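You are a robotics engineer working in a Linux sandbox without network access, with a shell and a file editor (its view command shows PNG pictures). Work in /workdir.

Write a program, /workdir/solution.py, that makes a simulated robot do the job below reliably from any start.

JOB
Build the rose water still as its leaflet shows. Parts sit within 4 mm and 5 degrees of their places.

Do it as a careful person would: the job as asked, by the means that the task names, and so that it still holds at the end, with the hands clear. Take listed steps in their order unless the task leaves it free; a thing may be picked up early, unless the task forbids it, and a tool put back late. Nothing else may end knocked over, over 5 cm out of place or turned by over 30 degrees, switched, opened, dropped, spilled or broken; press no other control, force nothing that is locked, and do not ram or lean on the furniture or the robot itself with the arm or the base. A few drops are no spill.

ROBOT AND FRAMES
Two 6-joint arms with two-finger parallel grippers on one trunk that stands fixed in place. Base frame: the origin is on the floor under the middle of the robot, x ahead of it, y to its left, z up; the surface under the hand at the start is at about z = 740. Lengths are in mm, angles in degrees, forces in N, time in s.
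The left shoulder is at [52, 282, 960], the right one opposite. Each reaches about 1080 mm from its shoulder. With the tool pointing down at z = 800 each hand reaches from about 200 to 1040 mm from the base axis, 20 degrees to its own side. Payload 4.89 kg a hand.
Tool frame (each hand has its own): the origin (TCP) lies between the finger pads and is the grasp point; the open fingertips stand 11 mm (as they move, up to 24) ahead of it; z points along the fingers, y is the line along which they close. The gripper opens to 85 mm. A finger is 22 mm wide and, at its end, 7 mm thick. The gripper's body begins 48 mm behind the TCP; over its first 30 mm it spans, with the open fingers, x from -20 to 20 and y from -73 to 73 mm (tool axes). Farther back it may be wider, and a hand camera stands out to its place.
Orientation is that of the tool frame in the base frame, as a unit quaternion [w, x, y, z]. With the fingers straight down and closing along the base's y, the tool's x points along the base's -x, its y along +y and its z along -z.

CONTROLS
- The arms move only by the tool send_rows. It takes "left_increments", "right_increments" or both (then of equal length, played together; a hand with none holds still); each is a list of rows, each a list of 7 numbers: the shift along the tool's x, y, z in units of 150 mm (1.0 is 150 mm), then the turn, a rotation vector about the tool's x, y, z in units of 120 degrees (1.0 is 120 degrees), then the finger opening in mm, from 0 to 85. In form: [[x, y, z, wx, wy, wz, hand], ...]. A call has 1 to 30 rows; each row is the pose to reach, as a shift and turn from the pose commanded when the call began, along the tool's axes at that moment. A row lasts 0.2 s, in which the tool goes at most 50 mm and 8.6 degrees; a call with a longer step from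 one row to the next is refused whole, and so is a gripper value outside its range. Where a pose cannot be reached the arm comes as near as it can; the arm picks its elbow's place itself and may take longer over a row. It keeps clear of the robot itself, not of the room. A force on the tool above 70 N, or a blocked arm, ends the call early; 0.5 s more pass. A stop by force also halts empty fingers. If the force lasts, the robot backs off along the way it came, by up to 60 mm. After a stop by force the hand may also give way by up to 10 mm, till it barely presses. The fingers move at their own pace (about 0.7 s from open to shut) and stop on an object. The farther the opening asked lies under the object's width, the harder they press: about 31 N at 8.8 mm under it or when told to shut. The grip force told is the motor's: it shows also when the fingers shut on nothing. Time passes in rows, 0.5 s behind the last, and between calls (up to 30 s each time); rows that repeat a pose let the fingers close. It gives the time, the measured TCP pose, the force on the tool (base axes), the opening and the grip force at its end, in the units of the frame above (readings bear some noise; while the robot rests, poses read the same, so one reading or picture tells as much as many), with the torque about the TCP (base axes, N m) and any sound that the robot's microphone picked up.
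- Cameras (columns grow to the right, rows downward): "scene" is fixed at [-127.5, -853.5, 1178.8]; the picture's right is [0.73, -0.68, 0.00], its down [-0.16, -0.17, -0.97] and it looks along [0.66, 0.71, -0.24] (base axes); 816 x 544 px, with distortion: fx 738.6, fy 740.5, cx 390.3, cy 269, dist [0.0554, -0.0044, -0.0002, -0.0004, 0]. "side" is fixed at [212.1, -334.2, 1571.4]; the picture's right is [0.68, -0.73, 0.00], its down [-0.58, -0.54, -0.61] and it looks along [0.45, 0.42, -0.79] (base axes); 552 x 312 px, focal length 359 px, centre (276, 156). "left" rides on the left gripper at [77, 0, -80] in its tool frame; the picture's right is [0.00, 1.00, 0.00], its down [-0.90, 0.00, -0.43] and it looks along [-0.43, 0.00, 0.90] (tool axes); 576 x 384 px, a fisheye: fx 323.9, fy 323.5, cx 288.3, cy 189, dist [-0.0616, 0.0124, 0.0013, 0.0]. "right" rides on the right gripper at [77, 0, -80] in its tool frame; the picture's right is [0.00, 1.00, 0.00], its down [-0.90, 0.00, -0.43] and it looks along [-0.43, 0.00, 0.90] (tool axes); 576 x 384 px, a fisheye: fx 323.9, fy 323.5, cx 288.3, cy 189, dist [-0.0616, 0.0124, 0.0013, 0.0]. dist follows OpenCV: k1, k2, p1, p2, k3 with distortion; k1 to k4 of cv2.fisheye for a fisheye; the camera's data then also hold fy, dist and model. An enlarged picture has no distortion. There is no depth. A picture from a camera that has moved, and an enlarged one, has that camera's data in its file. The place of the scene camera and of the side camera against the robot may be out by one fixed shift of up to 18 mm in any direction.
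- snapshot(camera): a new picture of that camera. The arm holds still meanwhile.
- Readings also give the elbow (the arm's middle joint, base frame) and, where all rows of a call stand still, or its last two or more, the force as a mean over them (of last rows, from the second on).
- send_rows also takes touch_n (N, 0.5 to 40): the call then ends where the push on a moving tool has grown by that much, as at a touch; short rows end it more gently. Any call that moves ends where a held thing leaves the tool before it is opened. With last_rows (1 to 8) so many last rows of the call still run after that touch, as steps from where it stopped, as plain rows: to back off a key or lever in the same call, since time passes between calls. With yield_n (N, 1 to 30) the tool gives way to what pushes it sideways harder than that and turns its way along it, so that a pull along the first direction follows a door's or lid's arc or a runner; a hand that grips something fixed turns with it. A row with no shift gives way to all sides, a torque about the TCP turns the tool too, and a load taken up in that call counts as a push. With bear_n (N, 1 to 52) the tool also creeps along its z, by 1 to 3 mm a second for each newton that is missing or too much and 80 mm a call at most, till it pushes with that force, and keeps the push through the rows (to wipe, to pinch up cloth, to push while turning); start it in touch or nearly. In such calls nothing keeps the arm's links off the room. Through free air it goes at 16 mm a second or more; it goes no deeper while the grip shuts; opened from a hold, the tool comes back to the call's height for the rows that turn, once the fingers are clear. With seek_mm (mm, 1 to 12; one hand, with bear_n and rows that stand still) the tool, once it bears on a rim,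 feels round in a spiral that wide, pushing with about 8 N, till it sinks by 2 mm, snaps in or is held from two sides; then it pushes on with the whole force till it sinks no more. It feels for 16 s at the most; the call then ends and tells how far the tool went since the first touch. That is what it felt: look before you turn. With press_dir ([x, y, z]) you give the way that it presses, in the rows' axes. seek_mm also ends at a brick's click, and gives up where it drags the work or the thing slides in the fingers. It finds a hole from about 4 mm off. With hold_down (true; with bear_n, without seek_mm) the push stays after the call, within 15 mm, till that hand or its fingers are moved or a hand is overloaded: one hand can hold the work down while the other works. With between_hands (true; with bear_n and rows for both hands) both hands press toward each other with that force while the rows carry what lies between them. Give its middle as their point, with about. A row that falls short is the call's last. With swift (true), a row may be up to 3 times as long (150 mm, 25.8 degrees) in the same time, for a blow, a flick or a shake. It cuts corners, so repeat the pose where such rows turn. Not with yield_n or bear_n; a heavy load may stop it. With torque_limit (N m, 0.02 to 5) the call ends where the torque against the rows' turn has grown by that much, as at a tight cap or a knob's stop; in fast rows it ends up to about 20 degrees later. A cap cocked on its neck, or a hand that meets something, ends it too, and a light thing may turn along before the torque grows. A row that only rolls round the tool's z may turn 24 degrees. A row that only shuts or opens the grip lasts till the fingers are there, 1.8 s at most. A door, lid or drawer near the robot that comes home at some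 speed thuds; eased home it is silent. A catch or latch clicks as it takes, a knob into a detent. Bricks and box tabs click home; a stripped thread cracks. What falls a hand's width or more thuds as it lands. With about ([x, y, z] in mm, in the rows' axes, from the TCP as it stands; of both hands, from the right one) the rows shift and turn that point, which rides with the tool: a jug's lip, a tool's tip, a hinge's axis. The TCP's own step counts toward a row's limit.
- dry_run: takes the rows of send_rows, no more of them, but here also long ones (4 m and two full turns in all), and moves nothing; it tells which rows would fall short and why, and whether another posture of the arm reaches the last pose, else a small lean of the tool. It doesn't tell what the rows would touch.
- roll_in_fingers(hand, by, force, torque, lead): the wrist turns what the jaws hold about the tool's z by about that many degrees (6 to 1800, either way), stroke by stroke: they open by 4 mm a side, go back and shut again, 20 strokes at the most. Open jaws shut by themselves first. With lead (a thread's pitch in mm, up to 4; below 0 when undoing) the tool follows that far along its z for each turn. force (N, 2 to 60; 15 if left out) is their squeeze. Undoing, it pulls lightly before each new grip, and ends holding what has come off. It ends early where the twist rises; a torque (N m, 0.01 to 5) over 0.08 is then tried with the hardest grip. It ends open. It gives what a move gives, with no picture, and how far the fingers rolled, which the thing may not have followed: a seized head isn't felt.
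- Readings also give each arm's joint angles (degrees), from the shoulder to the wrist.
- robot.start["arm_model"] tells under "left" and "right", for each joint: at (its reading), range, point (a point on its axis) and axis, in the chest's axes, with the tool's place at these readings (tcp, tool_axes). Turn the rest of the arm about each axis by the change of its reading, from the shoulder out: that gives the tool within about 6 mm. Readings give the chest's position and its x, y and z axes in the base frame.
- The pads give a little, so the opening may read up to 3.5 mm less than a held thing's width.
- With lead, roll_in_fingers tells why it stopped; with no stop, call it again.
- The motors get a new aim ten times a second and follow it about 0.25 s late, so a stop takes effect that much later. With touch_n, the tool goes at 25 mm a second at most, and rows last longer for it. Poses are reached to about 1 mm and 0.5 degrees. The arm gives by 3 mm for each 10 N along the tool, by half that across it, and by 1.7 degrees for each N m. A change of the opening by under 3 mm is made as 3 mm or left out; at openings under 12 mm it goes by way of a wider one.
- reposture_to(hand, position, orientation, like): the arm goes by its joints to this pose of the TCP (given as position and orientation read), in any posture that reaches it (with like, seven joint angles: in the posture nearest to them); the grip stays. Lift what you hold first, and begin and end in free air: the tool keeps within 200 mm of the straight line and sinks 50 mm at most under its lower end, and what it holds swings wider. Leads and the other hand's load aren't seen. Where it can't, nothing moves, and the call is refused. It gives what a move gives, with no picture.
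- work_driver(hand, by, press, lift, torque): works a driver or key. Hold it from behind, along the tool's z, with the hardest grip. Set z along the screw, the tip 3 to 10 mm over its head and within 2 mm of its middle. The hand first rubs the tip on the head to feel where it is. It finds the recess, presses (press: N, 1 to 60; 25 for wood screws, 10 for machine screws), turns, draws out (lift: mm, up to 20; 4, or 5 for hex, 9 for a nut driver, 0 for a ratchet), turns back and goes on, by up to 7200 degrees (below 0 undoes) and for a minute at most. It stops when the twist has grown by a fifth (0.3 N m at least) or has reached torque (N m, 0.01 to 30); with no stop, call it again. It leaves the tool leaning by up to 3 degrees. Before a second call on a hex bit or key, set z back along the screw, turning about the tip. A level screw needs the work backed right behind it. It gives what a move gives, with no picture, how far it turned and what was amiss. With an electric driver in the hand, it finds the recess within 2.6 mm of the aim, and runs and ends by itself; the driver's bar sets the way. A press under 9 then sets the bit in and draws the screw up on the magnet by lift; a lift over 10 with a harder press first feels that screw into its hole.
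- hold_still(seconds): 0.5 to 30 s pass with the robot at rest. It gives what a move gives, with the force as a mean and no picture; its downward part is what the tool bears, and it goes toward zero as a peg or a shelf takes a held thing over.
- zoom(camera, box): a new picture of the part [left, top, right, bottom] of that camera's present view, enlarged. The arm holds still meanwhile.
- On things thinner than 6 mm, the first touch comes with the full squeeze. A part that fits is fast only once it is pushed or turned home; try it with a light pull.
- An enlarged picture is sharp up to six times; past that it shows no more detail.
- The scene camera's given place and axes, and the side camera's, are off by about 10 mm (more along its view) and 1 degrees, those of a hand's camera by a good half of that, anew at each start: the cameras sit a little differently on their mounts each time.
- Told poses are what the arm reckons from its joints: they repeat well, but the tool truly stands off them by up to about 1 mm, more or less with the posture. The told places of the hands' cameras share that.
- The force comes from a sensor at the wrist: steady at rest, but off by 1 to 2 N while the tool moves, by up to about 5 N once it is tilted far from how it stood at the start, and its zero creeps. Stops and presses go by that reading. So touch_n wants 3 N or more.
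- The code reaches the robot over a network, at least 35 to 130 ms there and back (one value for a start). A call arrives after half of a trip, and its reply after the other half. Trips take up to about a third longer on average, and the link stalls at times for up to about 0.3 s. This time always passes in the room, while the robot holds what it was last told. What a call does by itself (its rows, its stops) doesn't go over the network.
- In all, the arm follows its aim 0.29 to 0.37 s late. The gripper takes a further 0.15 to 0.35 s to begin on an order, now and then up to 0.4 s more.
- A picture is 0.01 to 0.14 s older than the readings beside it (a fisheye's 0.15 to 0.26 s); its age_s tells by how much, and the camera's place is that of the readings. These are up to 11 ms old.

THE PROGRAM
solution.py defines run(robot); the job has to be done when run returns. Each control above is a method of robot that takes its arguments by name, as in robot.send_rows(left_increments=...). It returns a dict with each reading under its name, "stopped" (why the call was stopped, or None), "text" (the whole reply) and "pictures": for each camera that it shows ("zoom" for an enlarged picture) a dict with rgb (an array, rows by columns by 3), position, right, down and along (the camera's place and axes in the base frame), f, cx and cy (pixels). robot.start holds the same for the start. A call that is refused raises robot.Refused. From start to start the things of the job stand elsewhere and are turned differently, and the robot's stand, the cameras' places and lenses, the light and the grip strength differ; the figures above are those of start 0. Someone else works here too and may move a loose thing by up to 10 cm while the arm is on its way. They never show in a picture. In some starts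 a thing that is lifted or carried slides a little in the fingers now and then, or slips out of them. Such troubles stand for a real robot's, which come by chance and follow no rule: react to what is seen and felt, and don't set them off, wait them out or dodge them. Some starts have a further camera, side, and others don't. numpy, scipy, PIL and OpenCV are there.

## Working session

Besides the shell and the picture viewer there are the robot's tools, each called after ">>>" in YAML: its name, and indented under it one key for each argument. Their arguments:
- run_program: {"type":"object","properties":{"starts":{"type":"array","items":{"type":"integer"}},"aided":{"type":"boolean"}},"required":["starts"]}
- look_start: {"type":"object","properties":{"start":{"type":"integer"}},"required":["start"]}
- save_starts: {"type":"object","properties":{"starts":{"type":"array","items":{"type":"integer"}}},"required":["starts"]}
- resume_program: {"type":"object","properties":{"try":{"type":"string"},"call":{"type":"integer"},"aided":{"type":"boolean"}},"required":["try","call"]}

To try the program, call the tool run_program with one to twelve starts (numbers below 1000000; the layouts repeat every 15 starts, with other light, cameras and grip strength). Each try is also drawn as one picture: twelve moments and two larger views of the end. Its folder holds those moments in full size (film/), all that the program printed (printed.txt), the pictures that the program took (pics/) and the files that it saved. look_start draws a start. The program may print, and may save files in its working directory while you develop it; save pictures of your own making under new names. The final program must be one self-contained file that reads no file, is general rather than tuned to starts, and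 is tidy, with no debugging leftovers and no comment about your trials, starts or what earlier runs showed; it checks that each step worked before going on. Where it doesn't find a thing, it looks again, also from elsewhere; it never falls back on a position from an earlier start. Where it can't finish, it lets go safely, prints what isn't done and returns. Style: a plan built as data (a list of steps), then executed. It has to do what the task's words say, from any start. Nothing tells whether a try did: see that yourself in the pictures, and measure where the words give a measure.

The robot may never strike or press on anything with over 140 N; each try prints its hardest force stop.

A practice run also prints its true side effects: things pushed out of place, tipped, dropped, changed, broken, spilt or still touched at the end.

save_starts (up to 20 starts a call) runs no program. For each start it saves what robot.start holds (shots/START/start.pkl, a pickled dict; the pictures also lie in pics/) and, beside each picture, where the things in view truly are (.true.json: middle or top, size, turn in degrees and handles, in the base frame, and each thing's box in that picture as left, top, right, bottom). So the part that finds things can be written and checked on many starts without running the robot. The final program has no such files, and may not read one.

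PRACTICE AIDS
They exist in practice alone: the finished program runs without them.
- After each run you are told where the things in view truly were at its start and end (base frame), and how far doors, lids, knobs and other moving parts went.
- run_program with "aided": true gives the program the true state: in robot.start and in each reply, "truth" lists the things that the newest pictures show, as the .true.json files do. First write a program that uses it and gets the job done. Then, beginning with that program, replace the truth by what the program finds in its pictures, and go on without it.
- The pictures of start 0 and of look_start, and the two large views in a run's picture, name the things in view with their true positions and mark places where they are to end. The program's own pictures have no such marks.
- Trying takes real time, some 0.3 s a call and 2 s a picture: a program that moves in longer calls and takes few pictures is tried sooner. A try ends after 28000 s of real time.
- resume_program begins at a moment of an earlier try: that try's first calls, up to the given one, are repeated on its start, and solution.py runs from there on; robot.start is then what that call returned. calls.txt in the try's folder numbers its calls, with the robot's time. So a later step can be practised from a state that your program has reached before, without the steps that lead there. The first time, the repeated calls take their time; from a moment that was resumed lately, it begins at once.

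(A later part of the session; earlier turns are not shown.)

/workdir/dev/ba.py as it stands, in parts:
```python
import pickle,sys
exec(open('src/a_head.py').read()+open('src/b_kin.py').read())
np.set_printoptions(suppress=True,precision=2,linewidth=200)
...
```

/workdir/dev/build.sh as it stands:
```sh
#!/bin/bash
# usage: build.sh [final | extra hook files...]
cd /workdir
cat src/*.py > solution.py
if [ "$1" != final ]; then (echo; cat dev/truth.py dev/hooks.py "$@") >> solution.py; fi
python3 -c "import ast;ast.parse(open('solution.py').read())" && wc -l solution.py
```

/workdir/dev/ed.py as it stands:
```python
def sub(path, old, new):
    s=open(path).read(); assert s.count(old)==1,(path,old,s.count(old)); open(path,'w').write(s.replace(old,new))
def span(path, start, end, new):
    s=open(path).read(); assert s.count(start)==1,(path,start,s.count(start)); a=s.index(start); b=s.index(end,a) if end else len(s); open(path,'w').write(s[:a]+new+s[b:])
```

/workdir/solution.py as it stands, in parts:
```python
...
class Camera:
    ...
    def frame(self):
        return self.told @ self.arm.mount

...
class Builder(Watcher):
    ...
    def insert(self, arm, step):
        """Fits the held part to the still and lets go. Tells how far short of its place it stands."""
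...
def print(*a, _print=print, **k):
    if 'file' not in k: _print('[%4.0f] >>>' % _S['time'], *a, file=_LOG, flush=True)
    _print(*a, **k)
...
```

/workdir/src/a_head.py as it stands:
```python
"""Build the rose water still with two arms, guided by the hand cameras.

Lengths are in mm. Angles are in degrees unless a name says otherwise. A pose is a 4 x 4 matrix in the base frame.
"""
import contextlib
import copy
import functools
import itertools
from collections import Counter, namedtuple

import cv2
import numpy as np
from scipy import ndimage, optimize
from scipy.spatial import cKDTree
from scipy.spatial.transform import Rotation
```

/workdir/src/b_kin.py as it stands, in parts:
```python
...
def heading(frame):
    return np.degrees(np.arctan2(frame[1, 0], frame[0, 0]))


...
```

```bash
cd /workdir && dev/build.sh final && python3 - <<'EOF'
import ast,re,collections
src=open('solution.py').read(); t=ast.parse(src)
defs=set()
for n in ast.walk(t):
    if isinstance(n,(ast.FunctionDef,ast.ClassDef)): defs.add(n.name)
    elif isinstance(n,ast.Name) and isinstance(n.ctx,ast.Store): defs.add(n.id)
    elif isinstance(n,ast.Attribute) and isinstance(n.ctx,ast.Store): defs.add(n.attr)
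    elif isinstance(n,ast.alias): defs.add(n.asname or n.name)
    elif isinstance(n,ast.arg): defs.add(n.arg)
used=collections.Counter()
for n in ast.walk(t):
    if isinstance(n,ast.Name) and isinstance(n.ctx,ast.Load): used[n.id]+=1
    elif isinstance(n,ast.Attribute) and isinstance(n.ctx,ast.Load): used[n.attr]+=1
print('unused',sorted(d for d in defs if not used[d]))
for f in ast.walk(t):
    if isinstance(f,ast.FunctionDef):
        loads={n.id for n in ast.walk(f) if isinstance(n,ast.Name) and isinstance(n.ctx,ast.Load)}
        un=[a.arg for a in f.args.args if a.arg not in loads and a.arg!='self']+[n.id for n in ast.walk(f) if isinstance(n,ast.Name) and isinstance(n.ctx,ast.Store) and n.id not in loads and n.id!='_']
        if un: print(f.name,un)
print('long',[i for i,l in enumerate(src.splitlines(),1) if len(l)>120])
print(re.findall(r'.*(?:open\(|truth|pickle|trial|debug).*',src))
print('blank runs',[m.start() for m in re.finditer(r'\n{4,}',src)])
EOF
cat src/b_kin.py; sed -n 1,150p src/d_shapes.py
```

```text
1981 solution.py
unused ['_', 'heading', 'optimize', 'run']
sweep ['x', 'y']
edges ['eye']
study ['light', 'steepness']
long []
[]
blank runs [11539]

# ---------------------------------------------------------------------------------------------------- poses

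UP = np.array([0.0, 0.0, 1.0])


def unit(v):
    v = np.asarray(v, float)
    return v / np.maximum(np.linalg.norm(v, axis=-1, keepdims=True), 1e-9)


def turn(vector):
    """The rotation matrix (or matrices) of a rotation vector in degrees."""
    return Rotation.from_rotvec(np.asarray(vector, float), degrees=True).as_matrix()


def turn_vector(matrix):
    return Rotation.from_matrix(matrix).as_rotvec(degrees=True)


def pose(position=(0, 0, 0), rotation=np.eye(3)):
    """A pose, or a stack of poses where the arguments are stacks."""
    position, rotation = np.asarray(position, float), np.asarray(rotation, float)
    out = np.zeros(np.broadcast_shapes(position.shape[:-1], rotation.shape[:-2]) + (4, 4))
    out[..., :3, :3], out[..., :3, 3], out[..., 3, 3] = rotation, position, 1
    return out


def spin(angle):
    """The pose (or poses) that turns about z."""
    return pose(rotation=turn(np.multiply.outer(angle, UP)))


def inverse(frame):
    back = np.swapaxes(frame[..., :3, :3], -1, -2)
    return pose(-(back @ frame[..., :3, 3:])[..., 0], back)


def carry(frame, points):
    """Points given in a frame (or in each of a stack of frames), in the frame's parent."""
    return np.asarray(points, float) @ np.swapaxes(frame[..., :3, :3], -1, -2) + frame[..., None, :3, 3]


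def shifted(frame, by):
    return pose(frame[..., :3, 3] + by, frame[..., :3, :3])


def frame_from(position, z, y):
    """The pose with this z axis whose y axis is nearest to the one given."""
    z = unit(z)
    x = unit(np.cross(y, z))
    return pose(position, np.stack(np.broadcast_arrays(x, np.cross(z, x), z), axis=-1))


def heading(frame):
    return np.degrees(np.arctan2(frame[1, 0], frame[0, 0]))


def angle_between(a, b):
    return np.degrees(np.arccos(np.clip(np.sum(unit(a) * unit(b), axis=-1), -1, 1)))


def alike(first, second, distance, angle):
    """Whether two poses are within a distance and an angle of each other."""
    step = inverse(first) @ second
    return np.linalg.norm(step[:3, 3]) < distance and np.linalg.norm(turn_vector(step[:3, :3])) < angle


def sweep(start, end, step=12.0, step_angle=4.0, long_way=False):
    """Poses after start up to end: a straight line, a turn about the vertical and the least tilt that remains."""
    x, y, z, w = Rotation.from_matrix(end[:3, :3] @ start[:3, :3].T).as_quat()
    twist = (np.degrees(2 * np.arctan2(z, w)) + 180) % 360 - 180
    if long_way:
        twist -= np.copysign(360, twist)
    tilt = turn_vector(turn(-twist * UP) @ end[:3, :3] @ start[:3, :3].T)
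    way = end[:3, 3] - start[:3, 3]
    count = int(np.ceil(max(np.linalg.norm(way) / step, np.hypot(twist, np.linalg.norm(tilt)) / step_angle, 1)))
    share = np.arange(1, count + 1)[:, None] / count
    return pose(start[:3, 3] + share * way, turn(share * twist * UP) @ turn(share * tilt) @ start[:3, :3])


# ---------------------------------------------------------------------------------------------------- the arms

class Linkage:
    """The kinematics of one arm in its elbow-up posture, measured off the robot's own arm model."""

    JOINT_MARGIN = 2.0
    SHOULDER_LIFT = -45.0, 112.0
    ELBOW_BEND = 8.0, 152.0
    WRIST_LEAN = 22.0, 158.0

    def __init__(self, start, hand):
        model = start["arm_model"][hand]
        point, axis = np.array(model["point"]), np.array(model["axis"])
        self.side = 1 if hand == "left" else -1
        self.root = point[0] + np.array(start["chest position"])
        self.upper = np.linalg.norm(np.cross(point[3] - point[1], axis[1]))
        self.fore = np.linalg.norm(np.cross(point[4] - point[3], axis[1]))
        self.offset = abs((point[5] - point[0]) @ axis[1])
        self.wrist = abs((point[6] - point[5]) @ axis[5])
        self.reach = abs((np.array(model["tcp"]) - point[5]) @ axis[6])
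        self.limits = np.array(model["range"], float)[[0, 1, 3, 4, 5, 6]]
        self.limits[[1, 2, 4]] = self.SHOULDER_LIFT, self.ELBOW_BEND, self.WRIST_LEAN

    def solve(self, tools):
        """For a stack of tool poses: the joint angles, the least room to a joint limit, and the joints' places."""
        x, z = tools[:, :3, 0], tools[:, :3, 2]
        centre = tools[:, :3, 3] - self.reach * z
        way = centre - self.root
        sideways = np.clip(self.offset / np.hypot(way[:, 0], way[:, 1]), -1, 1)
        swing = np.arctan2(way[:, 1], way[:, 0]) + self.side * np.arcsin(sideways)
        ahead = np.stack([np.cos(swing), np.sin(swing), 0 * swing], axis=1)
        across = np.cross(UP, ahead)
        link = unit(np.cross(z, across))
        way = way - self.wrist * link
        far, high = np.sum(way * ahead, axis=1), way[:, 2]
        cosine = (far ** 2 + high ** 2 - self.upper ** 2 - self.fore ** 2) / (2 * self.upper * self.fore)
        bend = np.arccos(np.clip(cosine, -1, 1))
        lift = np.arctan2(far, high) - np.arctan2(self.fore * np.sin(bend), self.upper + self.fore * np.cos(bend))
        pitch = lift + bend + np.arctan2(link[:, 2], np.sum(link * ahead, axis=1))
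        pitch = (pitch + np.radians(77)) % (2 * np.pi) - np.radians(77)
        lean = np.arccos(np.clip(-self.side * np.sum(z * across, axis=1), -1, 1))
        roll = self.side * np.arctan2(np.sum(np.cross(link, x) * z, axis=1), -np.sum(link * x, axis=1))
        angles = np.degrees(np.stack([-self.side * swing, lift, bend, pitch, lean, roll], axis=1))
        room = np.minimum(angles - self.limits[:, 0], self.limits[:, 1] - angles).min(axis=1) - self.JOINT_MARGIN
        elbow = self.root + self.upper * (np.sin(lift)[:, None] * ahead + np.cos(lift)[:, None] * UP)
        knuckle = centre - self.wrist * link
        places = np.stack([elbow, knuckle + self.side * self.offset * across, knuckle, centre], axis=1)
        return angles, room, places

    def follows(self, tools):
        """Whether the arm, standing at the first of these poses, can go through the others one after the other."""
        angles, room, _ = self.solve(tools)
        return room[1:].min() > min(room[0], 0) and np.abs(np.diff(angles, axis=0)).max() < 25



# ---------------------------------------------------------------------------------------------------- solids

MATERIALS = ["copper", "brass", "wood", "pink", "teal", "dark", "steel", "glass", "mesh", "paper"]
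SOFT = "soft"


def spaced(length, spacing):
    """Evenly spaced shares of a length, each in the middle of its stretch."""
    count = max(int(np.ceil(length / spacing)), 1)
    return (np.arange(count) + 0.5) / count


def around(radius, spacing, least=8):
    angles = 2 * np.pi * spaced(max(2 * np.pi * radius, least * spacing), spacing)
    return np.stack([np.cos(angles), np.sin(angles), 0 * angles], axis=1)


class Lathe:
    """A body of revolution. Its profile (r, z) runs counter-clockwise. A corner marked SOFT shows only as a contour."""

    def __init__(self, material, profile, frame=np.eye(4)):
        self.material, self.frame = material, frame
        self.corners = np.array([corner[:2] for corner in profile], float)
        self.sides = np.diff(self.corners, axis=0)
        self.normals = unit(self.sides[:, ::-1] * [1, -1])
        rings, sharp = [np.zeros((4, 0, 3))], []
        for i, (radius, height) in enumerate(self.corners[1:-1]):
            out = around(radius, 3.0, 16)
            rings.append([out * radius + height * UP, np.cross(UP, out)] +
                         [out * normal[0] + normal[1] * UP for normal in self.normals[i:i + 2]])
            sharp += [len(profile[i + 1]) == 2] * len(out)
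        self.rings, self.sharp = np.concatenate(rings, axis=1), np.array(sharp, bool)

    def edges(self, eye):
        """Points, tangents and normals of the creases and of the contour seen from the eye."""
        points, tangents, below, above = self.rings
        grazed = np.sum(below * (eye - points), axis=1) * np.sum(above * (eye - points), axis=1) < 0
        found = [np.array([points, tangents, unit(below + above)])[:, self.sharp | grazed]]
        for corner, side, normal in zip(self.corners, self.sides, self.normals):
            cosine = (normal @ corner - normal[1] * eye[2]) / (normal[0] * np.hypot(*eye[:2]) + 1e-9)
            if abs(cosine) < 1 and normal[0] > 0:
                for angle in np.arctan2(eye[1], eye[0]) + np.arccos(cosine) * np.array([-1, 1]):
                    plane = np.array([[np.cos(angle), np.sin(angle), 0], UP])
                    points = (corner + spaced(np.linalg.norm(side), 3.0)[:, None] * side) @ plane
                    found.append(np.broadcast_arrays(points, unit(side) @ plane, normal @ plane))
        return np.concatenate(found, axis=1)

    def skin(self, spacing):
        """Points and normals all over the surface."""
        rings = []
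        for corner, side, normal in zip(self.corners, self.sides, self.normals):
            for radius, height in corner + spaced(np.linalg.norm(side), spacing)[:, None] * side:
                out = around(radius, spacing, 4)
                rings.append([out * radius + height * UP, out * normal[0] + normal[1] * UP])
        return np.concatenate(rings, axis=1)

    def hides(self, points, eye):
        """Which points have this body between them and the eye."""
        ray = (eye - points)[:, None]
        rise = np.where(np.abs(ray[..., 2]) < 1e-3, 1e-3, ray[..., 2])
        first, rate = (self.corners[:-1, 1] - points[:, 2:]) / rise, self.sides[:, 1] / rise
        at, way = points[:, None, :2] + first[..., None] * ray[..., :2], rate[..., None] * ray[..., :2]
        a = np.sum(way * way, axis=2) - self.sides[:, 0] ** 2 + 1e-9
        b = np.sum(at * way, axis=2) - self.corners[:-1, 0] * self.sides[:, 0]
        square = b * b - a * (np.sum(at * at, axis=2) - self.corners[:-1, 0] ** 2)
        share = (np.multiply.outer([-1, 1], np.sqrt(np.maximum(square, 0))) - b) / a
        far = first + share * rate
        return np.any((square > 0) & (share >= 0) & (share <= 1) & (far > 0) & (far < 1), axis=(0, 2))


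class Slab:
    """A box from one corner to the opposite one. Its edges stop short of rounded corners."""

    def __init__(self, material, low, high, frame=np.eye(4), rounding=0.0, edged=True):
        self.material = material
        self.frame, self.half = frame @ pose(np.add(low, high) / 2), np.abs(np.subtract(high, low)) / 2
        lines = [np.zeros((3, 0, 3))]
        for axis, signs in itertools.product(range(3), itertools.product((-1, 1), repeat=2)):
            length, out = 2 * (self.half[axis] - rounding), np.insert(signs, axis, 0)
            if edged and length > 0:
                along = np.eye(3)[axis]
                points = out * self.half + (spaced(length, 3 + length / 60)[:, None] - 0.5) * length * along
                lines.append(np.broadcast_arrays(points, along, unit(out)))
        self.creases = np.concatenate(lines, axis=1)

    def edges(self, eye):
        return self.creases

    def lattice(self, half, spacing):
        rows = [np.linspace(-size, size, int(np.ceil(2 * size / spacing)) + 1) for size in half]
        return np.stack(np.meshgrid(*rows), axis=-1).reshape(-1, 3)

    def skin(self, spacing):
        faces = []
        for normal in np.vstack([np.eye(3), -np.eye(3)]):
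            points = self.lattice(np.maximum(self.half - 1, 0) * (1 - np.abs(normal)), spacing) + normal * self.half
            faces.append(np.broadcast_arrays(points, normal))
        return np.concatenate(faces, axis=1)

    def balls(self):
        """Rows of centre and radius of balls that fill the box."""
        radius = self.half.min()
        centres = carry(self.frame, self.lattice(self.half - radius, max(1.2 * radius, 6.0)))
        return np.column_stack([centres, np.full(len(centres), radius)])

    def hides(self, points, eye):
        ray = eye - points + 1e-9
        near, far = (-self.half - points) / ray, (self.half - points) / ray
        return np.maximum(np.minimum(near, far).max(axis=1), 0) < np.minimum(np.maximum(near, far).min(axis=1), 1)


def pipe(material, radius, path):
    """Cylinders along a path of points (x, z)."""
    path = np.insert(np.array(path, float), 1, 0, axis=1)
    return [Lathe(material, [(radius, 0), (radius, np.linalg.norm(end - start))],
                  frame_from(start, end - start, [0, 1, 0])) for start, end in zip(path, path[1:])]


def hoop(material, radius, height, frame=np.eye(4)):
    """A circle that shows on a surface, such as the rim of a hole."""
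    return Lathe(material, [(radius, height - 0.05), (radius, height), (radius - 0.05, height)], frame)


class Shape:
    """Solids that move as one."""

    def __init__(self, solids, spacing=3.0):
        self.solids = solids
        self.points, self.normals, self.materials = self.skin(spacing)
        low, high = self.points.min(axis=0), self.points.max(axis=0)
        self.middle = (low + high) / 2
        self.radius = np.linalg.norm(self.points - self.middle, axis=1).max() + 2
        self.hulls = [carry(solid.frame, solid.skin(12.0)[0]) for solid in solids]

    @staticmethod
    def gather(solids, parts):
        return [np.concatenate([carry(solid.frame, part[i]) if i == 0 else part[i] @ solid.frame[:3, :3].T
                                for solid, part in zip(solids, parts)]) for i in range(len(parts[0]))]

    def skin(self, spacing):
        parts = [solid.skin(spacing) for solid in self.solids]
        materials = [np.full(part.shape[1], MATERIALS.index(solid.material)) for solid, part in zip(self.solids, parts)]
        return self.gather(self.solids, parts) + [np.concatenate(materials)]

    def edges(self, eye):
        return self.gather(self.solids, [solid.edges(carry(inverse(solid.frame), [eye])[0]) for solid in self.solids])

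    def hides(self, points, eye):
```

```bash
cd /workdir && python3 - <<'EOF'
exec(open('dev/ed.py').read())
sub('src/b_kin.py','''def heading(frame):
    return np.degrees(np.arctan2(frame[1, 0], frame[0, 0]))


''','')
sub('src/b_kin.py','x, y, z, w = Rotation.from_matrix(end[:3, :3] @ start[:3, :3].T).as_quat()','z, w = Rotation.from_matrix(end[:3, :3] @ start[:3, :3].T).as_quat()[2:]')
sub('src/a_head.py','from scipy import ndimage, optimize','from scipy import ndimage')
s=open('src/c_arm.py').read(); open('src/c_arm.py','w').write(s.rstrip('\n')+'\n')
EOF
grep -n 'heading' dev/*.py | head -3; dev/build.sh final; python3 - <<'EOF'
import re
s=open('/workdir/solution.py').read()
print([s[m.start()-40:m.end()+30] for m in re.finditer(r'\n{4,}',s)])
print([s[m.start()-30:m.end()+30] for m in re.finditer(r'[^\n]\n{1,2}(?:class |def |# ---)',s) if '@' not in s[s.rfind('\n',0,m.start()):m.start()]])
EOF
sed -n 10,22p solution.py; python3 -c "import sys; sys.path.insert(0,'/workdir'); import solution; print('imports')"; rm -rf __pycache__; md5sum solution.py; cp solution.py old/final_020.py
```

```text
dev/t10.py:13:        res.append('%.0f>%.0f/%.0f s%.2f'%(e(g),e(f.frame),(heading(f.frame)-heading(T[n])+180)%360-180,f.support))
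dev/t12.py:10:    print(s,'neck',sc.frames['neck'][:2,3],round(heading(sc.frames['neck'])),'goal',goal[:2,3],round(heading(goal)),'pick',[ (round(min(o.cost for o in pk[i*n:i*n+n]),1),sum(np.isfinite(o.cost) for o in pk[i*n:i*n+n])) for i in (0,1)],'place',[(round(min(o.cost for o in pl[i*n:i*n+n]),1),sum(np.isfinite(o.cost) for o in pl[i*n:i*n+n])) for i in (0,1)])
dev/t17.py:4:    print(s,'base',f['base'][:2,3].round(),'%.0f'%heading(f['base']),'neck',f['neck'][:2,3].round(),'%.0f'%heading(f['neck']),'shelf',f['shelf'][:2,3].round(),'therm',f['thermometer'][:2,3].round(),'%.0f'%heading(f['thermometer']), 'x',min(v[0,3] for k,v in f.items() if k!='leaflet').round(),max(v[0,3] for k,v in f.items() if k!='leaflet').round(),'y',min(v[1,3] for k,v in f.items() if k!='leaflet').round(),max(v[1,3] for k,v in f.items() if k!='leaflet').round(), f.get('leaflet',np.eye(4))[:2,3], sim_arms(s)[0].linkage.root.round())
1976 solution.py
[]
['---------------------- the arms\n\nclass Linkage:\n    """The kinematics', '---------------------- the hand\n\ndef fingertip(opening):\n    """How', '---------------------- pictures\n\nclass Packed:\n    """An image with v', '------------------------ moving\n\nclass Setback(Exception):\n    """Som']

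import cv2
import numpy as np
from scipy import ndimage
from scipy.spatial import cKDTree
from scipy.spatial.transform import Rotation


# ---------------------------------------------------------------------------------------------------- poses

UP = np.array([0.0, 0.0, 1.0])


imports
a6949463167b3c786b8c1b05a8d56f40  solution.py
```

>>> run_program:
  starts: [200,201,202,203,204,205,206,207,208,209,210,211]
  aided: false

```text
start 200: the program ran to its end; ended at 722 s after 320 calls; force stops 0; side effects: none; picture: runs/020_start200/film.png
truly, at the start (base frame, mm): still base middle [836.0, 6.0, 798.0], turned -84.0 degrees; boiler middle [655.0, 176.0, 772.0], turned -138.0 degrees; column middle [566.0, 375.0, 764.0], turned 104.0 degrees; petal basket middle [611.0, 47.0, 765.0], turned 78.0 degrees; dome middle [1030.0, 251.0, 769.0], turned 51.0 degrees; flask middle [673.0, -160.0, 767.0], turned -142.0 degrees; funnel middle [616.0, -47.0, 755.0], turned 144.0 degrees; cooler shelf middle [853.0, -373.0, 756.0], turned -117.0 degrees; cooler cup middle [645.0, -437.0, 768.0], turned 101.0 degrees; cooling coil middle [895.0, -178.0, 804.0], turned -97.0 degrees; thermometer middle [743.0, -325.0, 750.0], turned -63.0 degrees; swan neck middle [846.0, 305.0, 798.0], turned -95.0 degrees; neck block middle [845.0, 290.0, 765.0], turned -95.0 degrees; drive gear middle [765.0, 545.0, 774.0], turned -90.0 degrees; end cap middle [690.0, 615.0, 747.0], turned -90.0 degrees; crank handle middle [840.0, 585.0, 755.0], turned -90.0 degrees
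truly, at the end (base frame, mm): still base middle [836.0, 6.0, 798.0], turned -84.0 degrees; boiler middle [830.0, 67.0, 800.0], turned -138.0 degrees; column middle [831.0, 67.0, 849.0], turned 74.0 degrees; petal basket middle [830.0, 67.0, 861.0], turned 79.0 degrees; dome middle [831.0, 67.0, 894.0], turned -9.0 degrees; flask middle [844.0, -61.0, 781.0], turned -143.0 degrees; funnel middle [845.0, -62.0, 812.0], turned 144.0 degrees; cooler shelf middle [844.0, -62.0, 844.0], turned -84.0 degrees; cooler cup middle [844.0, -62.0, 869.0], turned 131.0 degrees; cooling coil middle [845.0, -62.0, 873.0], turned -82.0 degrees; thermometer middle [831.0, 67.0, 950.0], turned 133.0 degrees; swan neck middle [838.0, 2.0, 931.0], turned -84.0 degrees; end cap middle [690.0, 615.0, 747.0], turned -90.0 degrees; bush middle [690.0, 670.0, 744.0], turned -90.0 degrees; tray middle [670.0, -785.0, 754.0], turned -90.0 degrees
The still is built.

start 201: the program ran to its end; ended at 730 s after 330 calls; force stops 0; side effects: none; picture: runs/020_start201/film.png
truly, at the start (base frame, mm): still base middle [586.0, -172.0, 798.0], turned 175.0 degrees; boiler middle [518.0, 259.0, 772.0], turned 3.0 degrees; column middle [833.0, 117.0, 764.0], turned 11.0 degrees; petal basket middle [675.0, 293.0, 765.0], turned -82.0 degrees; dome middle [680.0, -9.0, 769.0], turned 125.0 degrees; flask middle [523.0, -292.0, 767.0], turned 165.0 degrees; funnel middle [895.0, -91.0, 755.0], turned -170.0 degrees; cooler shelf middle [687.0, -377.0, 756.0], turned -92.0 degrees; cooler cup middle [794.0, -4.0, 768.0], turned 63.0 degrees; cooling coil middle [782.0, -156.0, 804.0], turned -100.0 degrees; thermometer middle [894.0, -203.0, 750.0], turned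 3.0 degrees; swan neck middle [859.0, 299.0, 798.0], turned -102.0 degrees; shelf rest middle [687.0, -377.0, 746.0], turned -92.0 degrees; coil block middle [777.0, -184.0, 761.0], turned -100.0 degrees; neck block middle [856.0, 285.0, 765.0], turned -102.0 degrees
truly, at the end (base frame, mm): still base middle [586.0, -172.0, 798.0], turned 175.0 degrees; boiler middle [649.0, -177.0, 800.0], turned -27.0 degrees; column middle [649.0, -177.0, 849.0], turned -5.0 degrees; petal basket middle [648.0, -177.0, 861.0], turned -109.0 degrees; dome middle [649.0, -178.0, 894.0], turned 110.0 degrees; flask middle [519.0, -165.0, 781.0], turned -135.0 degrees; funnel middle [520.0, -166.0, 812.0], turned -143.0 degrees; cooler shelf middle [519.0, -166.0, 844.0], turned -5.0 degrees; cooler cup middle [519.0, -165.0, 869.0], turned 62.0 degrees; cooling coil middle [520.0, -165.0, 873.0], turned -100.0 degrees; thermometer middle [649.0, -178.0, 950.0], turned 112.0 degrees; swan neck middle [584.0, -172.0, 931.0], turned 174.0 degrees; end cap middle [640.0, 615.0, 747.0], turned -90.0 degrees; bush middle [640.0, 670.0, 744.0], turned -90.0 degrees; tray middle [620.0, -785.0, 754.0], turned -90.0 degrees; small gear middle [715.0, 625.0, 749.0], turned -90.0 degrees
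The still is built.

start 202: the program ran to its end; ended at 791 s after 363 calls; force stops 0; side effects: none; picture: runs/020_start202/film.png
truly, at the start (base frame, mm): still base middle [906.0, 135.0, 798.0], turned 85.0 degrees; boiler middle [732.0, 341.0, 772.0], turned -133.0 degrees; column middle [642.0, 458.0, 764.0], turned 97.0 degrees; petal basket middle [770.0, 190.0, 765.0], turned 48.0 degrees; dome middle [1107.0, 430.0, 769.0], turned 81.0 degrees; flask middle [702.0, 51.0, 767.0], turned -49.0 degrees; funnel middle [675.0, 158.0, 755.0], turned -146.0 degrees; cooler shelf middle [774.0, -104.0, 756.0], turned -73.0 degrees; cooler cup middle [1064.0, -162.0, 768.0], turned 141.0 degrees; cooling coil middle [892.0, -59.0, 804.0], turned -65.0 degrees; thermometer middle [620.0, 56.0, 750.0], turned -45.0 degrees; swan neck middle [928.0, 462.0, 798.0], turned -57.0 degrees; shelf rest middle [774.0, -104.0, 746.0], turned -73.0 degrees; coil block middle [904.0, -85.0, 761.0], turned -65.0 degrees
truly, at the end (base frame, mm): still base middle [906.0, 135.0, 798.0], turned 85.0 degrees; boiler middle [901.0, 73.0, 800.0], turned -148.0 degrees; column middle [902.0, 73.0, 849.0], turned 67.0 degrees; petal basket middle [901.0, 73.0, 861.0], turned 41.0 degrees; dome middle [902.0, 73.0, 894.0], turned 9.0 degrees; flask middle [912.0, 203.0, 781.0], turned -39.0 degrees; funnel middle [912.0, 202.0, 812.0], turned -131.0 degrees; cooler shelf middle [913.0, 202.0, 844.0], turned -95.0 degrees; cooler cup middle [913.0, 203.0, 869.0], turned 155.0 degrees; cooling coil middle [913.0, 203.0, 873.0], turned -50.0 degrees; thermometer middle [903.0, 74.0, 950.0], turned 106.0 degrees; swan neck middle [908.0, 138.0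, 931.0], turned 85.0 degrees; tray middle [720.0, -635.0, 754.0], turned -90.0 degrees
Setback: the basket slipped out of the fingers.
The still is built.

start 203: the program ran to its end; ended at 711 s after 324 calls; force stops 0; side effects: none; picture: runs/020_start203/film.png
truly, at the start (base frame, mm): still base middle [721.0, 66.0, 798.0], turned 165.0 degrees; boiler middle [708.0, 351.0, 772.0], turned -89.0 degrees; column middle [502.0, 137.0, 764.0], turned -97.0 degrees; petal basket middle [693.0, 489.0, 765.0], turned -149.0 degrees; dome middle [545.0, 443.0, 769.0], turned -164.0 degrees; flask middle [555.0, -108.0, 767.0], turned 44.0 degrees; funnel middle [869.0, -138.0, 755.0], turned -57.0 degrees; cooler shelf middle [613.0, -240.0, 756.0], turned -93.0 degrees; cooler cup middle [935.0, -280.0, 768.0], turned 166.0 degrees; cooling coil middle [755.0, -83.0, 804.0], turned -103.0 degrees; thermometer middle [737.0, -309.0, 750.0], turned 61.0 degrees; swan neck middle [890.0, 302.0, 798.0], turned -97.0 degrees; shelf rest middle [613.0, -240.0, 746.0], turned -93.0 degrees; coil block middle [748.0, -111.0, 761.0], turned -103.0 degrees; neck block middle [888.0, 287.0, 765.0], turned -97.0 degrees
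truly, at the end (base frame, mm): still base middle [721.0, 66.0, 798.0], turned 165.0 degrees; boiler middle [781.0, 50.0, 800.0], turned -104.0 degrees; column middle [782.0, 50.0, 849.0], turned -96.0 degrees; petal basket middle [781.0, 51.0, 861.0], turned -179.0 degrees; dome middle [782.0, 51.0, 894.0], turned 166.0 degrees; flask middle [655.0, 84.0, 781.0], turned 74.0 degrees; funnel middle [656.0, 84.0, 812.0], turned -27.0 degrees; cooler shelf middle [656.0, 84.0, 844.0], turned -15.0 degrees; cooler cup middle [655.0, 83.0, 869.0], turned -164.0 degrees; cooling coil middle [656.0, 84.0, 873.0], turned -88.0 degrees; thermometer middle [782.0, 51.0, 950.0], turned 120.0 degrees; swan neck middle [719.0, 67.0, 931.0], turned 166.0 degrees; tray middle [620.0, -685.0, 754.0], turned -90.0 degrees; end cap middle [640.0, 715.0, 747.0], turned -90.0 degrees; bush middle [640.0, 770.0, 744.0], turned -90.0 degrees; drive gear middle [715.0, 645.0, 774.0], turned -90.0 degrees
The still is built.

start 204: the program ran to its end; ended at 679 s after 315 calls; force stops 0; side effects: none; picture: runs/020_start204/film.png
truly, at the start (base frame, mm): still base middle [704.0, 199.0, 798.0], turned -179.0 degrees; boiler middle [662.0, 378.0, 772.0], turned 3.0 degrees; column middle [1017.0, 389.0, 764.0], turned 115.0 degrees; petal basket middle [626.0, 547.0, 765.0], turned -100.0 degrees; dome middle [760.0, 341.0, 769.0], turned -99.0 degrees; flask middle [844.0, 39.0, 767.0], turned -162.0 degrees; funnel middle [739.0, 49.0, 755.0], turned 165.0 degrees; cooler shelf middle [794.0, -242.0, 756.0], turned -98.0 degrees; cooler cup middle [617.0, -14.0, 768.0], turned -4.0 degrees; cooling coil middle [809.0, -58.0, 804.0], turned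 -82.0 degrees; thermometer middle [572.0, -162.0, 750.0], turned -125.0 degrees; swan neck middle [865.0, 420.0, 798.0], turned -90.0 degrees; coil block middle [813.0, -85.0, 761.0], turned -82.0 degrees; shelf rest middle [794.0, -242.0, 746.0], turned -98.0 degrees; neck block middle [865.0, 405.0, 765.0], turned -90.0 degrees; drive gear middle [715.0, 695.0, 774.0], turned -90.0 degrees
truly, at the end (base frame, mm): still base middle [704.0, 199.0, 798.0], turned -179.0 degrees; boiler middle [766.0, 200.0, 800.0], turned -12.0 degrees; column middle [766.0, 200.0, 849.0], turned 115.0 degrees; petal basket middle [766.0, 200.0, 861.0], turned -146.0 degrees; dome middle [766.0, 201.0, 894.0], turned -99.0 degrees; flask middle [637.0, 197.0, 781.0], turned 153.0 degrees; funnel middle [637.0, 197.0, 812.0], turned 136.0 degrees; cooler shelf middle [636.0, 198.0, 844.0], turned 1.0 degrees; cooler cup middle [636.0, 197.0, 869.0], turned 11.0 degrees; cooling coil middle [637.0, 197.0, 873.0], turned -67.0 degrees; thermometer middle [766.0, 200.0, 950.0], turned 119.0 degrees; swan neck middle [702.0, 199.0, 931.0], turned -179.0 degrees; tray middle [620.0, -635.0, 754.0], turned -90.0 degrees; end cap middle [640.0, 765.0, 747.0], turned -90.0 degrees; drive gear middle [715.0, 695.0, 774.0], turned -90.0 degrees; bush middle [640.0, 820.0, 744.0], turned -90.0 degrees
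The still is built.

start 205: the program ran to its end; ended at 700 s after 317 calls; force stops 0; side effects: none; picture: runs/020_start205/film.png
truly, at the start (base frame, mm): still base middle [770.0, -31.0, 798.0], turned -177.0 degrees; boiler middle [787.0, 135.0, 772.0], turned 90.0 degrees; column middle [605.0, 256.0, 764.0], turned 31.0 degrees; petal basket middle [716.0, 244.0, 765.0], turned -80.0 degrees; dome middle [783.0, 393.0, 769.0], turned 74.0 degrees; flask middle [1000.0, 141.0, 767.0], turned 57.0 degrees; funnel middle [960.0, -407.0, 755.0], turned 144.0 degrees; cooler shelf middle [661.0, -288.0, 756.0], turned -117.0 degrees; cooler cup middle [771.0, -169.0, 768.0], turned 165.0 degrees; cooling coil middle [1037.0, -199.0, 804.0], turned -107.0 degrees; thermometer middle [915.0, -303.0, 750.0], turned -15.0 degrees; swan neck middle [935.0, 321.0, 798.0], turned -82.0 degrees; shelf rest middle [661.0, -288.0, 746.0], turned -117.0 degrees; neck block middle [937.0, 306.0, 765.0], turned -82.0 degrees
truly, at the end (base frame, mm): still base middle [770.0, -31.0, 798.0], turned -177.0 degrees; boiler middle [833.0, -28.0, 800.0], turned 91.0 degrees; column middle [833.0, -28.0, 849.0], turned 16.0 degrees; petal basket middle [832.0, -28.0, 861.0], turned -95.0 degrees; dome middle [833.0, -28.0, 894.0], turned 43.0 degrees; flask middle [703.0, -34.0, 781.0], turned -19.0 degrees; funnel middle [703.0, -34.0, 812.0], turned -142.0 degrees; cooler shelf middle [702.0, -34.0, 844.0], turned 3.0 degrees; cooler cup middle [703.0, -34.0, 869.0], turned 165.0 degrees; cooling coil middle [703.0, -35.0, 873.0], turned 13.0 degrees; thermometer middle [834.0, -28.0, 950.0], turned 105.0 degrees; swan neck middle [768.0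, -31.0, 931.0], turned -177.0 degrees
The still is built.

start 206: the program ran to its end; ended at 693 s after 316 calls; force stops 0; side effects: none; picture: runs/020_start206/film.png
truly, at the start (base frame, mm): still base middle [849.0, 92.0, 798.0], turned -89.0 degrees; boiler middle [695.0, 73.0, 772.0], turned 75.0 degrees; column middle [734.0, 328.0, 764.0], turned -70.0 degrees; petal basket middle [652.0, 272.0, 765.0], turned 83.0 degrees; dome middle [810.0, 448.0, 769.0], turned 172.0 degrees; flask middle [756.0, -123.0, 767.0], turned -108.0 degrees; funnel middle [689.0, -198.0, 755.0], turned -178.0 degrees; cooler shelf middle [791.0, -258.0, 756.0], turned -95.0 degrees; cooler cup middle [638.0, -45.0, 768.0], turned -68.0 degrees; cooling coil middle [917.0, -92.0, 804.0], turned -88.0 degrees; thermometer middle [946.0, -232.0, 750.0], turned -106.0 degrees; swan neck middle [907.0, 355.0, 798.0], turned -95.0 degrees; neck block middle [906.0, 340.0, 765.0], turned -95.0 degrees; drive gear middle [815.0, 645.0, 774.0], turned -90.0 degrees; shelf rest middle [791.0, -258.0, 746.0], turned -95.0 degrees
truly, at the end (base frame, mm): still base middle [849.0, 92.0, 798.0], turned -89.0 degrees; boiler middle [849.0, 153.0, 800.0], turned 76.0 degrees; column middle [849.0, 153.0, 849.0], turned -85.0 degrees; petal basket middle [848.0, 153.0, 861.0], turned 68.0 degrees; dome middle [849.0, 153.0, 894.0], turned 142.0 degrees; flask middle [851.0, 23.0, 781.0], turned -94.0 degrees; funnel middle [851.0, 23.0, 812.0], turned -178.0 degrees; cooler shelf middle [851.0, 24.0, 844.0], turned -89.0 degrees; cooler cup middle [851.0, 24.0, 869.0], turned -68.0 degrees; cooling coil middle [851.0, 24.0, 873.0], turned -73.0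 degrees; thermometer middle [848.0, 153.0, 950.0], turned 134.0 degrees; swan neck middle [850.0, 88.0, 931.0], turned -89.0 degrees; tray middle [720.0, -685.0, 754.0], turned -90.0 degrees
The still is built.

start 207: the program ran to its end; ended at 2974 s after 1290 calls; force stops 0; side effects: none; picture: runs/020_start207/film.png
truly, at the start (base frame, mm): still base middle [849.0, 89.0, 798.0], turned -83.0 degrees; boiler middle [783.0, 372.0, 772.0], turned 14.0 degrees; column middle [678.0, 177.0, 764.0], turned -70.0 degrees; petal basket middle [544.0, 221.0, 765.0], turned 105.0 degrees; dome middle [686.0, 519.0, 769.0], turned 18.0 degrees; flask middle [572.0, -88.0, 767.0], turned -53.0 degrees; funnel middle [657.0, -32.0, 755.0], turned -57.0 degrees; cooler shelf middle [654.0, -225.0, 756.0], turned -93.0 degrees; cooler cup middle [962.0, -268.0, 768.0], turned -35.0 degrees; cooling coil middle [851.0, -114.0, 804.0], turned -81.0 degrees; thermometer middle [808.0, -280.0, 750.0], turned 118.0 degrees; swan neck middle [932.0, 401.0, 798.0], turned -92.0 degrees; shelf rest middle [654.0, -225.0, 746.0], turned -93.0 degrees; neck block middle [931.0, 386.0, 765.0], turned -92.0 degrees
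truly, at the end (base frame, mm): still base middle [849.0, 89.0, 798.0], turned -83.0 degrees; boiler middle [842.0, 150.0, 800.0], turned -1.0 degrees; column middle [842.0, 150.0, 849.0], turned -70.0 degrees; petal basket middle [842.0, 151.0, 861.0], turned 51.0 degrees; dome middle [843.0, 150.0, 894.0], turned -12.0 degrees; flask middle [859.0, 21.0, 781.0], turned -38.0 degrees; funnel middle [860.0, 21.0, 812.0], turned -42.0 degrees; cooler shelf middle [858.0, 22.0, 844.0], turned -83.0 degrees; cooler cup middle [858.0, 22.0, 869.0], turned -25.0 degrees; cooling coil middle [858.0, 22.0, 873.0], turned -80.0 degrees; thermometer middle [842.0, 150.0, 950.0], turned 135.0 degrees; swan neck middle [850.0, 86.0, 931.0], turned -83.0 degrees; tray middle [670.0, -685.0, 754.0], turned -90.0 degrees; end cap middle [690.0, 715.0, 747.0], turned -90.0 degrees
Setback: the basket slipped out of the fingers.
Setback: the basket is not where it was seen.
Setback: the basket cannot be reached.
Setback: the basket is nowhere to be seen.
Setback: the basket is not where it was seen.
Setback: the basket is nowhere to be seen.
Setback: the basket is not where it was seen.
Setback: the basket is nowhere to be seen.
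Setback: the basket is not where it was seen.
Setback: the basket slipped out of the fingers.
Setback: the cup slipped out of the fingers.
The still is built.

start 208: the program ran to its end; ended at 764 s after 354 calls; force stops 0; side effects: none; picture: runs/020_start208/film.png
truly, at the start (base frame, mm): still base middle [755.0, 93.0, 798.0], turned -90.0 degrees; boiler middle [588.0, 490.0, 772.0], turned -84.0 degrees; column middle [531.0, 188.0, 764.0], turned -13.0 degrees; petal basket middle [635.0, 324.0, 765.0], turned -64.0 degrees; dome middle [867.0, 217.0, 769.0], turned 179.0 degrees; flask middle [637.0, -59.0, 767.0], turned 75.0 degrees; funnel middle [563.0, -102.0, 755.0], turned -172.0 degrees; cooler shelf middle [590.0, -251.0, 756.0], turned -97.0 degrees; cooler cup middle [740.0, -327.0, 768.0], turned -147.0 degrees; cooling coil middle [830.0, -145.0, 804.0], turned -101.0 degrees; thermometer middle [564.0, -35.0, 750.0], turned -136.0 degrees; swan neck middle [791.0, 394.0, 798.0], turned -61.0 degrees; shelf rest middle [590.0, -251.0, 746.0], turned -97.0 degrees; neck block middle [798.0, 381.0, 765.0], turned -61.0 degrees; coil block middle [825.0, -173.0, 761.0], turned -101.0 degrees; drive gear middle [715.0, 645.0, 774.0], turned -90.0 degrees
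truly, at the end (base frame, mm): still base middle [755.0, 93.0, 798.0], turned -90.0 degrees; boiler middle [756.0, 155.0, 800.0], turned -114.0 degrees; column middle [757.0, 155.0, 849.0], turned -13.0 degrees; petal basket middle [757.0, 155.0, 861.0], turned -78.0 degrees; dome middle [757.0, 155.0, 894.0], turned 166.0 degrees; flask middle [756.0, 26.0, 781.0], turned 75.0 degrees; funnel middle [756.0, 26.0, 812.0], turned -159.0 degrees; cooler shelf middle [755.0, 25.0, 844.0], turned -90.0 degrees; cooler cup middle [756.0, 25.0, 869.0], turned -118.0 degrees; cooling coil middle [756.0, 25.0, 874.0], turned -85.0 degrees; thermometer middle [757.0, 155.0, 950.0], turned 134.0 degrees; swan neck middle [757.0, 90.0, 931.0], turned -91.0 degrees; tray middle [620.0, -685.0, 754.0], turned -90.0 degrees; end cap middle [640.0, 715.0, 747.0], turned -90.0 degrees; bush middle [640.0, 770.0, 744.0], turned -90.0 degrees; drive gear middle [715.0, 645.0, 774.0], turned -90.0 degrees
The still is built.

start 209: the program ran to its end; ended at 797 s after 362 calls; force stops 0; side effects: none; picture: runs/020_start209/film.png
truly, at the start (base frame, mm): still base middle [878.0, -5.0, 798.0], turned 68.0 degrees; boiler middle [743.0, 215.0, 772.0], turned -112.0 degrees; column middle [614.0, 257.0, 764.0], turned 35.0 degrees; petal basket middle [860.0, 321.0, 765.0], turned 75.0 degrees; dome middle [710.0, 107.0, 769.0], turned 89.0 degrees; flask middle [617.0, -25.0, 767.0], turned 88.0 degrees; funnel middle [796.0, -198.0, 755.0], turned 64.0 degrees; cooler shelf middle [792.0, -341.0, 756.0], turned -86.0 degrees; cooler cup middle [1009.0, -326.0, 768.0], turned 102.0 degrees; cooling coil middle [899.0, -193.0, 804.0], turned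 -82.0 degrees; thermometer middle [644.0, -177.0, 750.0], turned 26.0 degrees; swan neck middle [979.0, 305.0, 798.0], turned -86.0 degrees; shelf rest middle [792.0, -341.0, 746.0], turned -86.0 degrees; coil block middle [903.0, -221.0, 761.0], turned -82.0 degrees
truly, at the end (base frame, mm): still base middle [878.0, -5.0, 798.0], turned 68.0 degrees; boiler middle [856.0, -62.0, 800.0], turned -143.0 degrees; column middle [855.0, -62.0, 849.0], turned 5.0 degrees; petal basket middle [855.0, -62.0, 861.0], turned 45.0 degrees; dome middle [856.0, -62.0, 894.0], turned 74.0 degrees; flask middle [903.0, 58.0, 781.0], turned 103.0 degrees; funnel middle [904.0, 58.0, 812.0], turned 79.0 degrees; cooler shelf middle [903.0, 58.0, 844.0], turned 68.0 degrees; cooler cup middle [902.0, 58.0, 869.0], turned 116.0 degrees; cooling coil middle [902.0, 58.0, 873.0], turned -126.0 degrees; thermometer middle [856.0, -62.0, 950.0], turned 106.0 degrees; swan neck middle [879.0, -2.0, 931.0], turned 69.0 degrees
The still is built.

start 210: the program ran to its end; ended at 713 s after 322 calls; force stops 0; side effects: none; picture: runs/020_start210/film.png
truly, at the start (base frame, mm): still base middle [747.0, 101.0, 798.0], turned -78.0 degrees; boiler middle [559.0, 336.0, 772.0], turned -79.0 degrees; column middle [688.0, 404.0, 764.0], turned -94.0 degrees; petal basket middle [564.0, 151.0, 765.0], turned 56.0 degrees; dome middle [677.0, 301.0, 769.0], turned -76.0 degrees; flask middle [903.0, 134.0, 767.0], turned -128.0 degrees; funnel middle [629.0, -248.0, 755.0], turned 135.0 degrees; cooler shelf middle [629.0, -132.0, 756.0], turned -107.0 degrees; cooler cup middle [542.0, -21.0, 768.0], turned -58.0 degrees; cooling coil middle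 [889.0, -134.0, 804.0], turned -94.0 degrees; thermometer middle [822.0, -114.0, 750.0], turned -5.0 degrees; swan neck middle [862.0, 370.0, 798.0], turned -105.0 degrees; shelf rest middle [629.0, -132.0, 746.0], turned -107.0 degrees; neck block middle [858.0, 356.0, 765.0], turned -105.0 degrees
truly, at the end (base frame, mm): still base middle [747.0, 101.0, 798.0], turned -78.0 degrees; boiler middle [734.0, 162.0, 800.0], turned -93.0 degrees; column middle [734.0, 162.0, 849.0], turned -124.0 degrees; petal basket middle [734.0, 163.0, 861.0], turned 56.0 degrees; dome middle [734.0, 162.0, 894.0], turned -91.0 degrees; flask middle [762.0, 34.0, 781.0], turned -128.0 degrees; funnel middle [761.0, 34.0, 812.0], turned 165.0 degrees; cooler shelf middle [762.0, 34.0, 844.0], turned -78.0 degrees; cooler cup middle [761.0, 34.0, 869.0], turned -43.0 degrees; cooling coil middle [762.0, 34.0, 873.0], turned -79.0 degrees; thermometer middle [734.0, 161.0, 950.0], turned 123.0 degrees; swan neck middle [748.0, 98.0, 931.0], turned -77.0 degrees; tray middle [620.0, -685.0, 754.0], turned -90.0 degrees; end cap middle [640.0, 715.0, 747.0], turned -90.0 degrees; bush middle [640.0, 770.0, 744.0], turned -90.0 degrees; drive gear middle [715.0, 645.0, 774.0], turned -90.0 degrees
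The still is built.

start 211: the program ran to its end; ended at 703 s after 316 calls; force stops 0; side effects: none; picture: runs/020_start211/film.png
truly, at the start (base frame, mm): still base middle [619.0, -12.0, 798.0], turned -88.0 degrees; boiler middle [524.0, 226.0, 772.0], turned 16.0 degrees; column middle [388.0, 299.0, 764.0], turned -59.0 degrees; petal basket middle [909.0, 219.0, 765.0], turned 144.0 degrees; dome middle [691.0, 401.0, 769.0], turned 66.0 degrees; flask middle [418.0, 29.0, 767.0], turned -21.0 degrees; funnel middle [493.0, -87.0, 755.0], turned -71.0 degrees; cooler shelf middle [679.0, -386.0, 756.0], turned -121.0 degrees; cooler cup middle [415.0, -151.0, 768.0], turned -44.0 degrees; cooling coil middle [708.0, -227.0, 804.0], turned -57.0 degrees; thermometer middle [549.0, -377.0, 750.0], turned -167.0 degrees; swan neck middle [687.0, 259.0, 798.0], turned -87.0 degrees; neck block middle [687.0, 244.0, 765.0], turned -87.0 degrees; coil block middle [723.0, -251.0, 761.0], turned -57.0 degrees; shelf rest middle [679.0, -386.0, 746.0], turned -121.0 degrees; still leaflet middle [903.0, -111.0, 873.0], turned -94.0 degrees
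truly, at the end (base frame, mm): still base middle [619.0, -12.0, 798.0], turned -88.0 degrees; boiler middle [618.0, 50.0, 800.0], turned 1.0 degrees; column middle [618.0, 50.0, 849.0], turned -74.0 degrees; petal basket middle [618.0, 50.0, 861.0], turned 129.0 degrees; dome middle [619.0, 50.0, 894.0], turned 36.0 degrees; flask middle [621.0, -79.0, 781.0], turned -51.0 degrees; funnel middle [621.0, -79.0, 812.0], turned -86.0 degrees; cooler shelf middle [621.0, -80.0, 844.0], turned -88.0 degrees; cooler cup middle [621.0, -81.0, 869.0], turned -44.0 degrees; cooling coil middle [622.0, -80.0, 873.0], turned -41.0 degrees; thermometer middle [619.0, 49.0, 950.0], turned 136.0 degrees; swan neck middle [621.0, -15.0, 931.0], turned -88.0 degrees; end cap middle [490.0, 615.0, 747.0], turned -90.0 degrees; bush middle [490.0, 670.0, 744.0], turned -90.0 degrees; small gear middle [565.0, 625.0, 749.0], turned -90.0 degrees; small gear middle [565.0, 700.0, 749.0], turned -90.0 degrees
The still is built.
```

```bash
cd /workdir; md5sum solution.py; ls runs/020_start207 runs/020_start207/film; cat runs/020_start207/printed.txt; ls runs/020_start207/pics/*.png | wc -l; grep -E 'zoom|snapshot' runs/020_start207/calls.txt | awk '{printf "%s:%d%s ", $1,$2,substr($4,1,1)}' | cut -c1-2600
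```

```text
a6949463167b3c786b8c1b05a8d56f40  solution.py
runs/020_start207:
calls.txt
film
film.png
pics
printed.txt
solution.py

runs/020_start207/film:
00_0s.png
01_65s.png
02_153s.png
03_282s.png
04_442s.png
05_689s.png
06_1013s.png
07_1252s.png
08_1548s.png
09_2015s.png
10_2480s.png
11_2974s.png
Setback: the basket slipped out of the fingers.
Setback: the basket is not where it was seen.
Setback: the basket cannot be reached.
Setback: the basket is nowhere to be seen.
Setback: the basket is not where it was seen.
Setback: the basket is nowhere to be seen.
Setback: the basket is not where it was seen.
Setback: the basket is nowhere to be seen.
Setback: the basket is not where it was seen.
Setback: the basket slipped out of the fingers.
Setback: the cup slipped out of the fingers.
The still is built.
380
5:9s 7:13s 9:17s 11:21s 13:25s 15:29s 17:33s 19:35z 21:38z 25:53s 27:56s 29:61s 31:65s 33:69s 35:73s 37:77s 39:79z 41:82z 47:126z 51:135z 56:146z 62:160z 66:170z 70:179z 76:195z 93:230z 97:238z 101:248z 107:260z 113:274z 117:282z 121:291z 126:301z 144:336z 148:345z 152:354z 158:366z 161:372z 163:377s 165:381s 170:392s 173:398s 175:402s 178:411z 181:417z 184:427z 187:432z 190:443z 193:448z 197:460s 200:465s 202:468s 204:472s 207:476s 209:481s 213:494z 216:499z 219:507z 222:512z 226:525s 229:529s 232:534s 234:537s 236:541s 238:545s 244:563z 247:569z 249:577s 251:580s 253:584s 255:589s 257:593s 259:597s 261:601s 265:616z 268:621z 272:652z 277:662z 281:672z 284:676z 286:681s 288:684s 290:688s 292:693s 294:697s 297:705z 300:709z 303:722z 306:726z 308:730s 310:733s 312:736s 314:739s 316:741s 320:755s 323:759s 325:763s 328:767s 330:770s 333:776s 338:790z 341:796z 344:806z 347:812z 351:825s 353:829s 355:832s 358:836s 362:843s 365:848s 369:862z 372:867z 375:875z 378:879z 381:887z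 384:891z 388:904s 391:908s 394:913s 396:918s 398:922s 400:926s 403:931s 407:946z 410:952z 414:963z 417:969z 421:980z 424:986z 427:996s 430:1001s 434:1008s 436:1012s 439:1018s 441:1022s 443:1025s 448:1044z 452:1050z 455:1060z 458:1065z 461:1075z 464:1081z 468:1092z 471:1096z 473:1099s 475:1103s 477:1105s 479:1108s 481:1111s 484:1119z 487:1124z 491:1151z 494:1155z 497:1160z 499:1164s 501:1168s 503:1172s 505:1175s 507:1178s 510:1189s 512:1193s 514:1196s 516:1199s 518:1203s 520:1207s 526:1226z 529:1231z 534:1246z 538:1253z 541:1264z 544:1269z 547:1282s 549:1285s 552:1290s 554:1293s 556:1296s 558:1301s 561:1313z 564:1319z 567:1328z 570:1332z 573:1340z 576:1345z 581:1359s 583:1362s 585:1366s 587:1371s 589:1375s 591:1379s 593:1383s 596:1397z 599:1402z 602:1413z 605:1419z 610:1431z 613:1437z 618:1450s 622:1456s 625:1461s 627:1466s 630:1471s 632:1475s 635:1480s 642:1501z 645:1506z 648:1515z 651:1521z 655:1532z 658:1537z 663:1550z 666:1555z 669:1577z 672:1582z 675:1586z 677:1590s 679:1594s 682:1599s 684:1603s 686:1605s 690:1618s 692:1622s 696:1628s 698:1631s 700:1634s 702:1639s 707:1655z 710:1660z 715:1674z 718:1680z 721:1690z 724:1695z 728:1712s 730:1715s 732:1719s 735:1723s 737:1726s 739:1731s 743:1745z 746:1749z 749:1757z 752:1762z 755:1770z 758:1776z 762:1788s 764:1791s 766:1795s 768:1800s 770:1804s 772:1808s 774:1811s 777:1825z 780:1831z 783:1841z 786:1847z 790:1857z 793:1863z 797:1875s 799:1878s 801:1882s 803:1887s 805:1891s 807:1895s 810:1900s 817:1921z 820:1926z 823:1936z 827:1943z 831:1953z 834:1958z 836:1962s 839:1967s 841:1971s 843:1975s 845:1977s 847:1987s 849:1991s 851:1994s 853:1997s
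```

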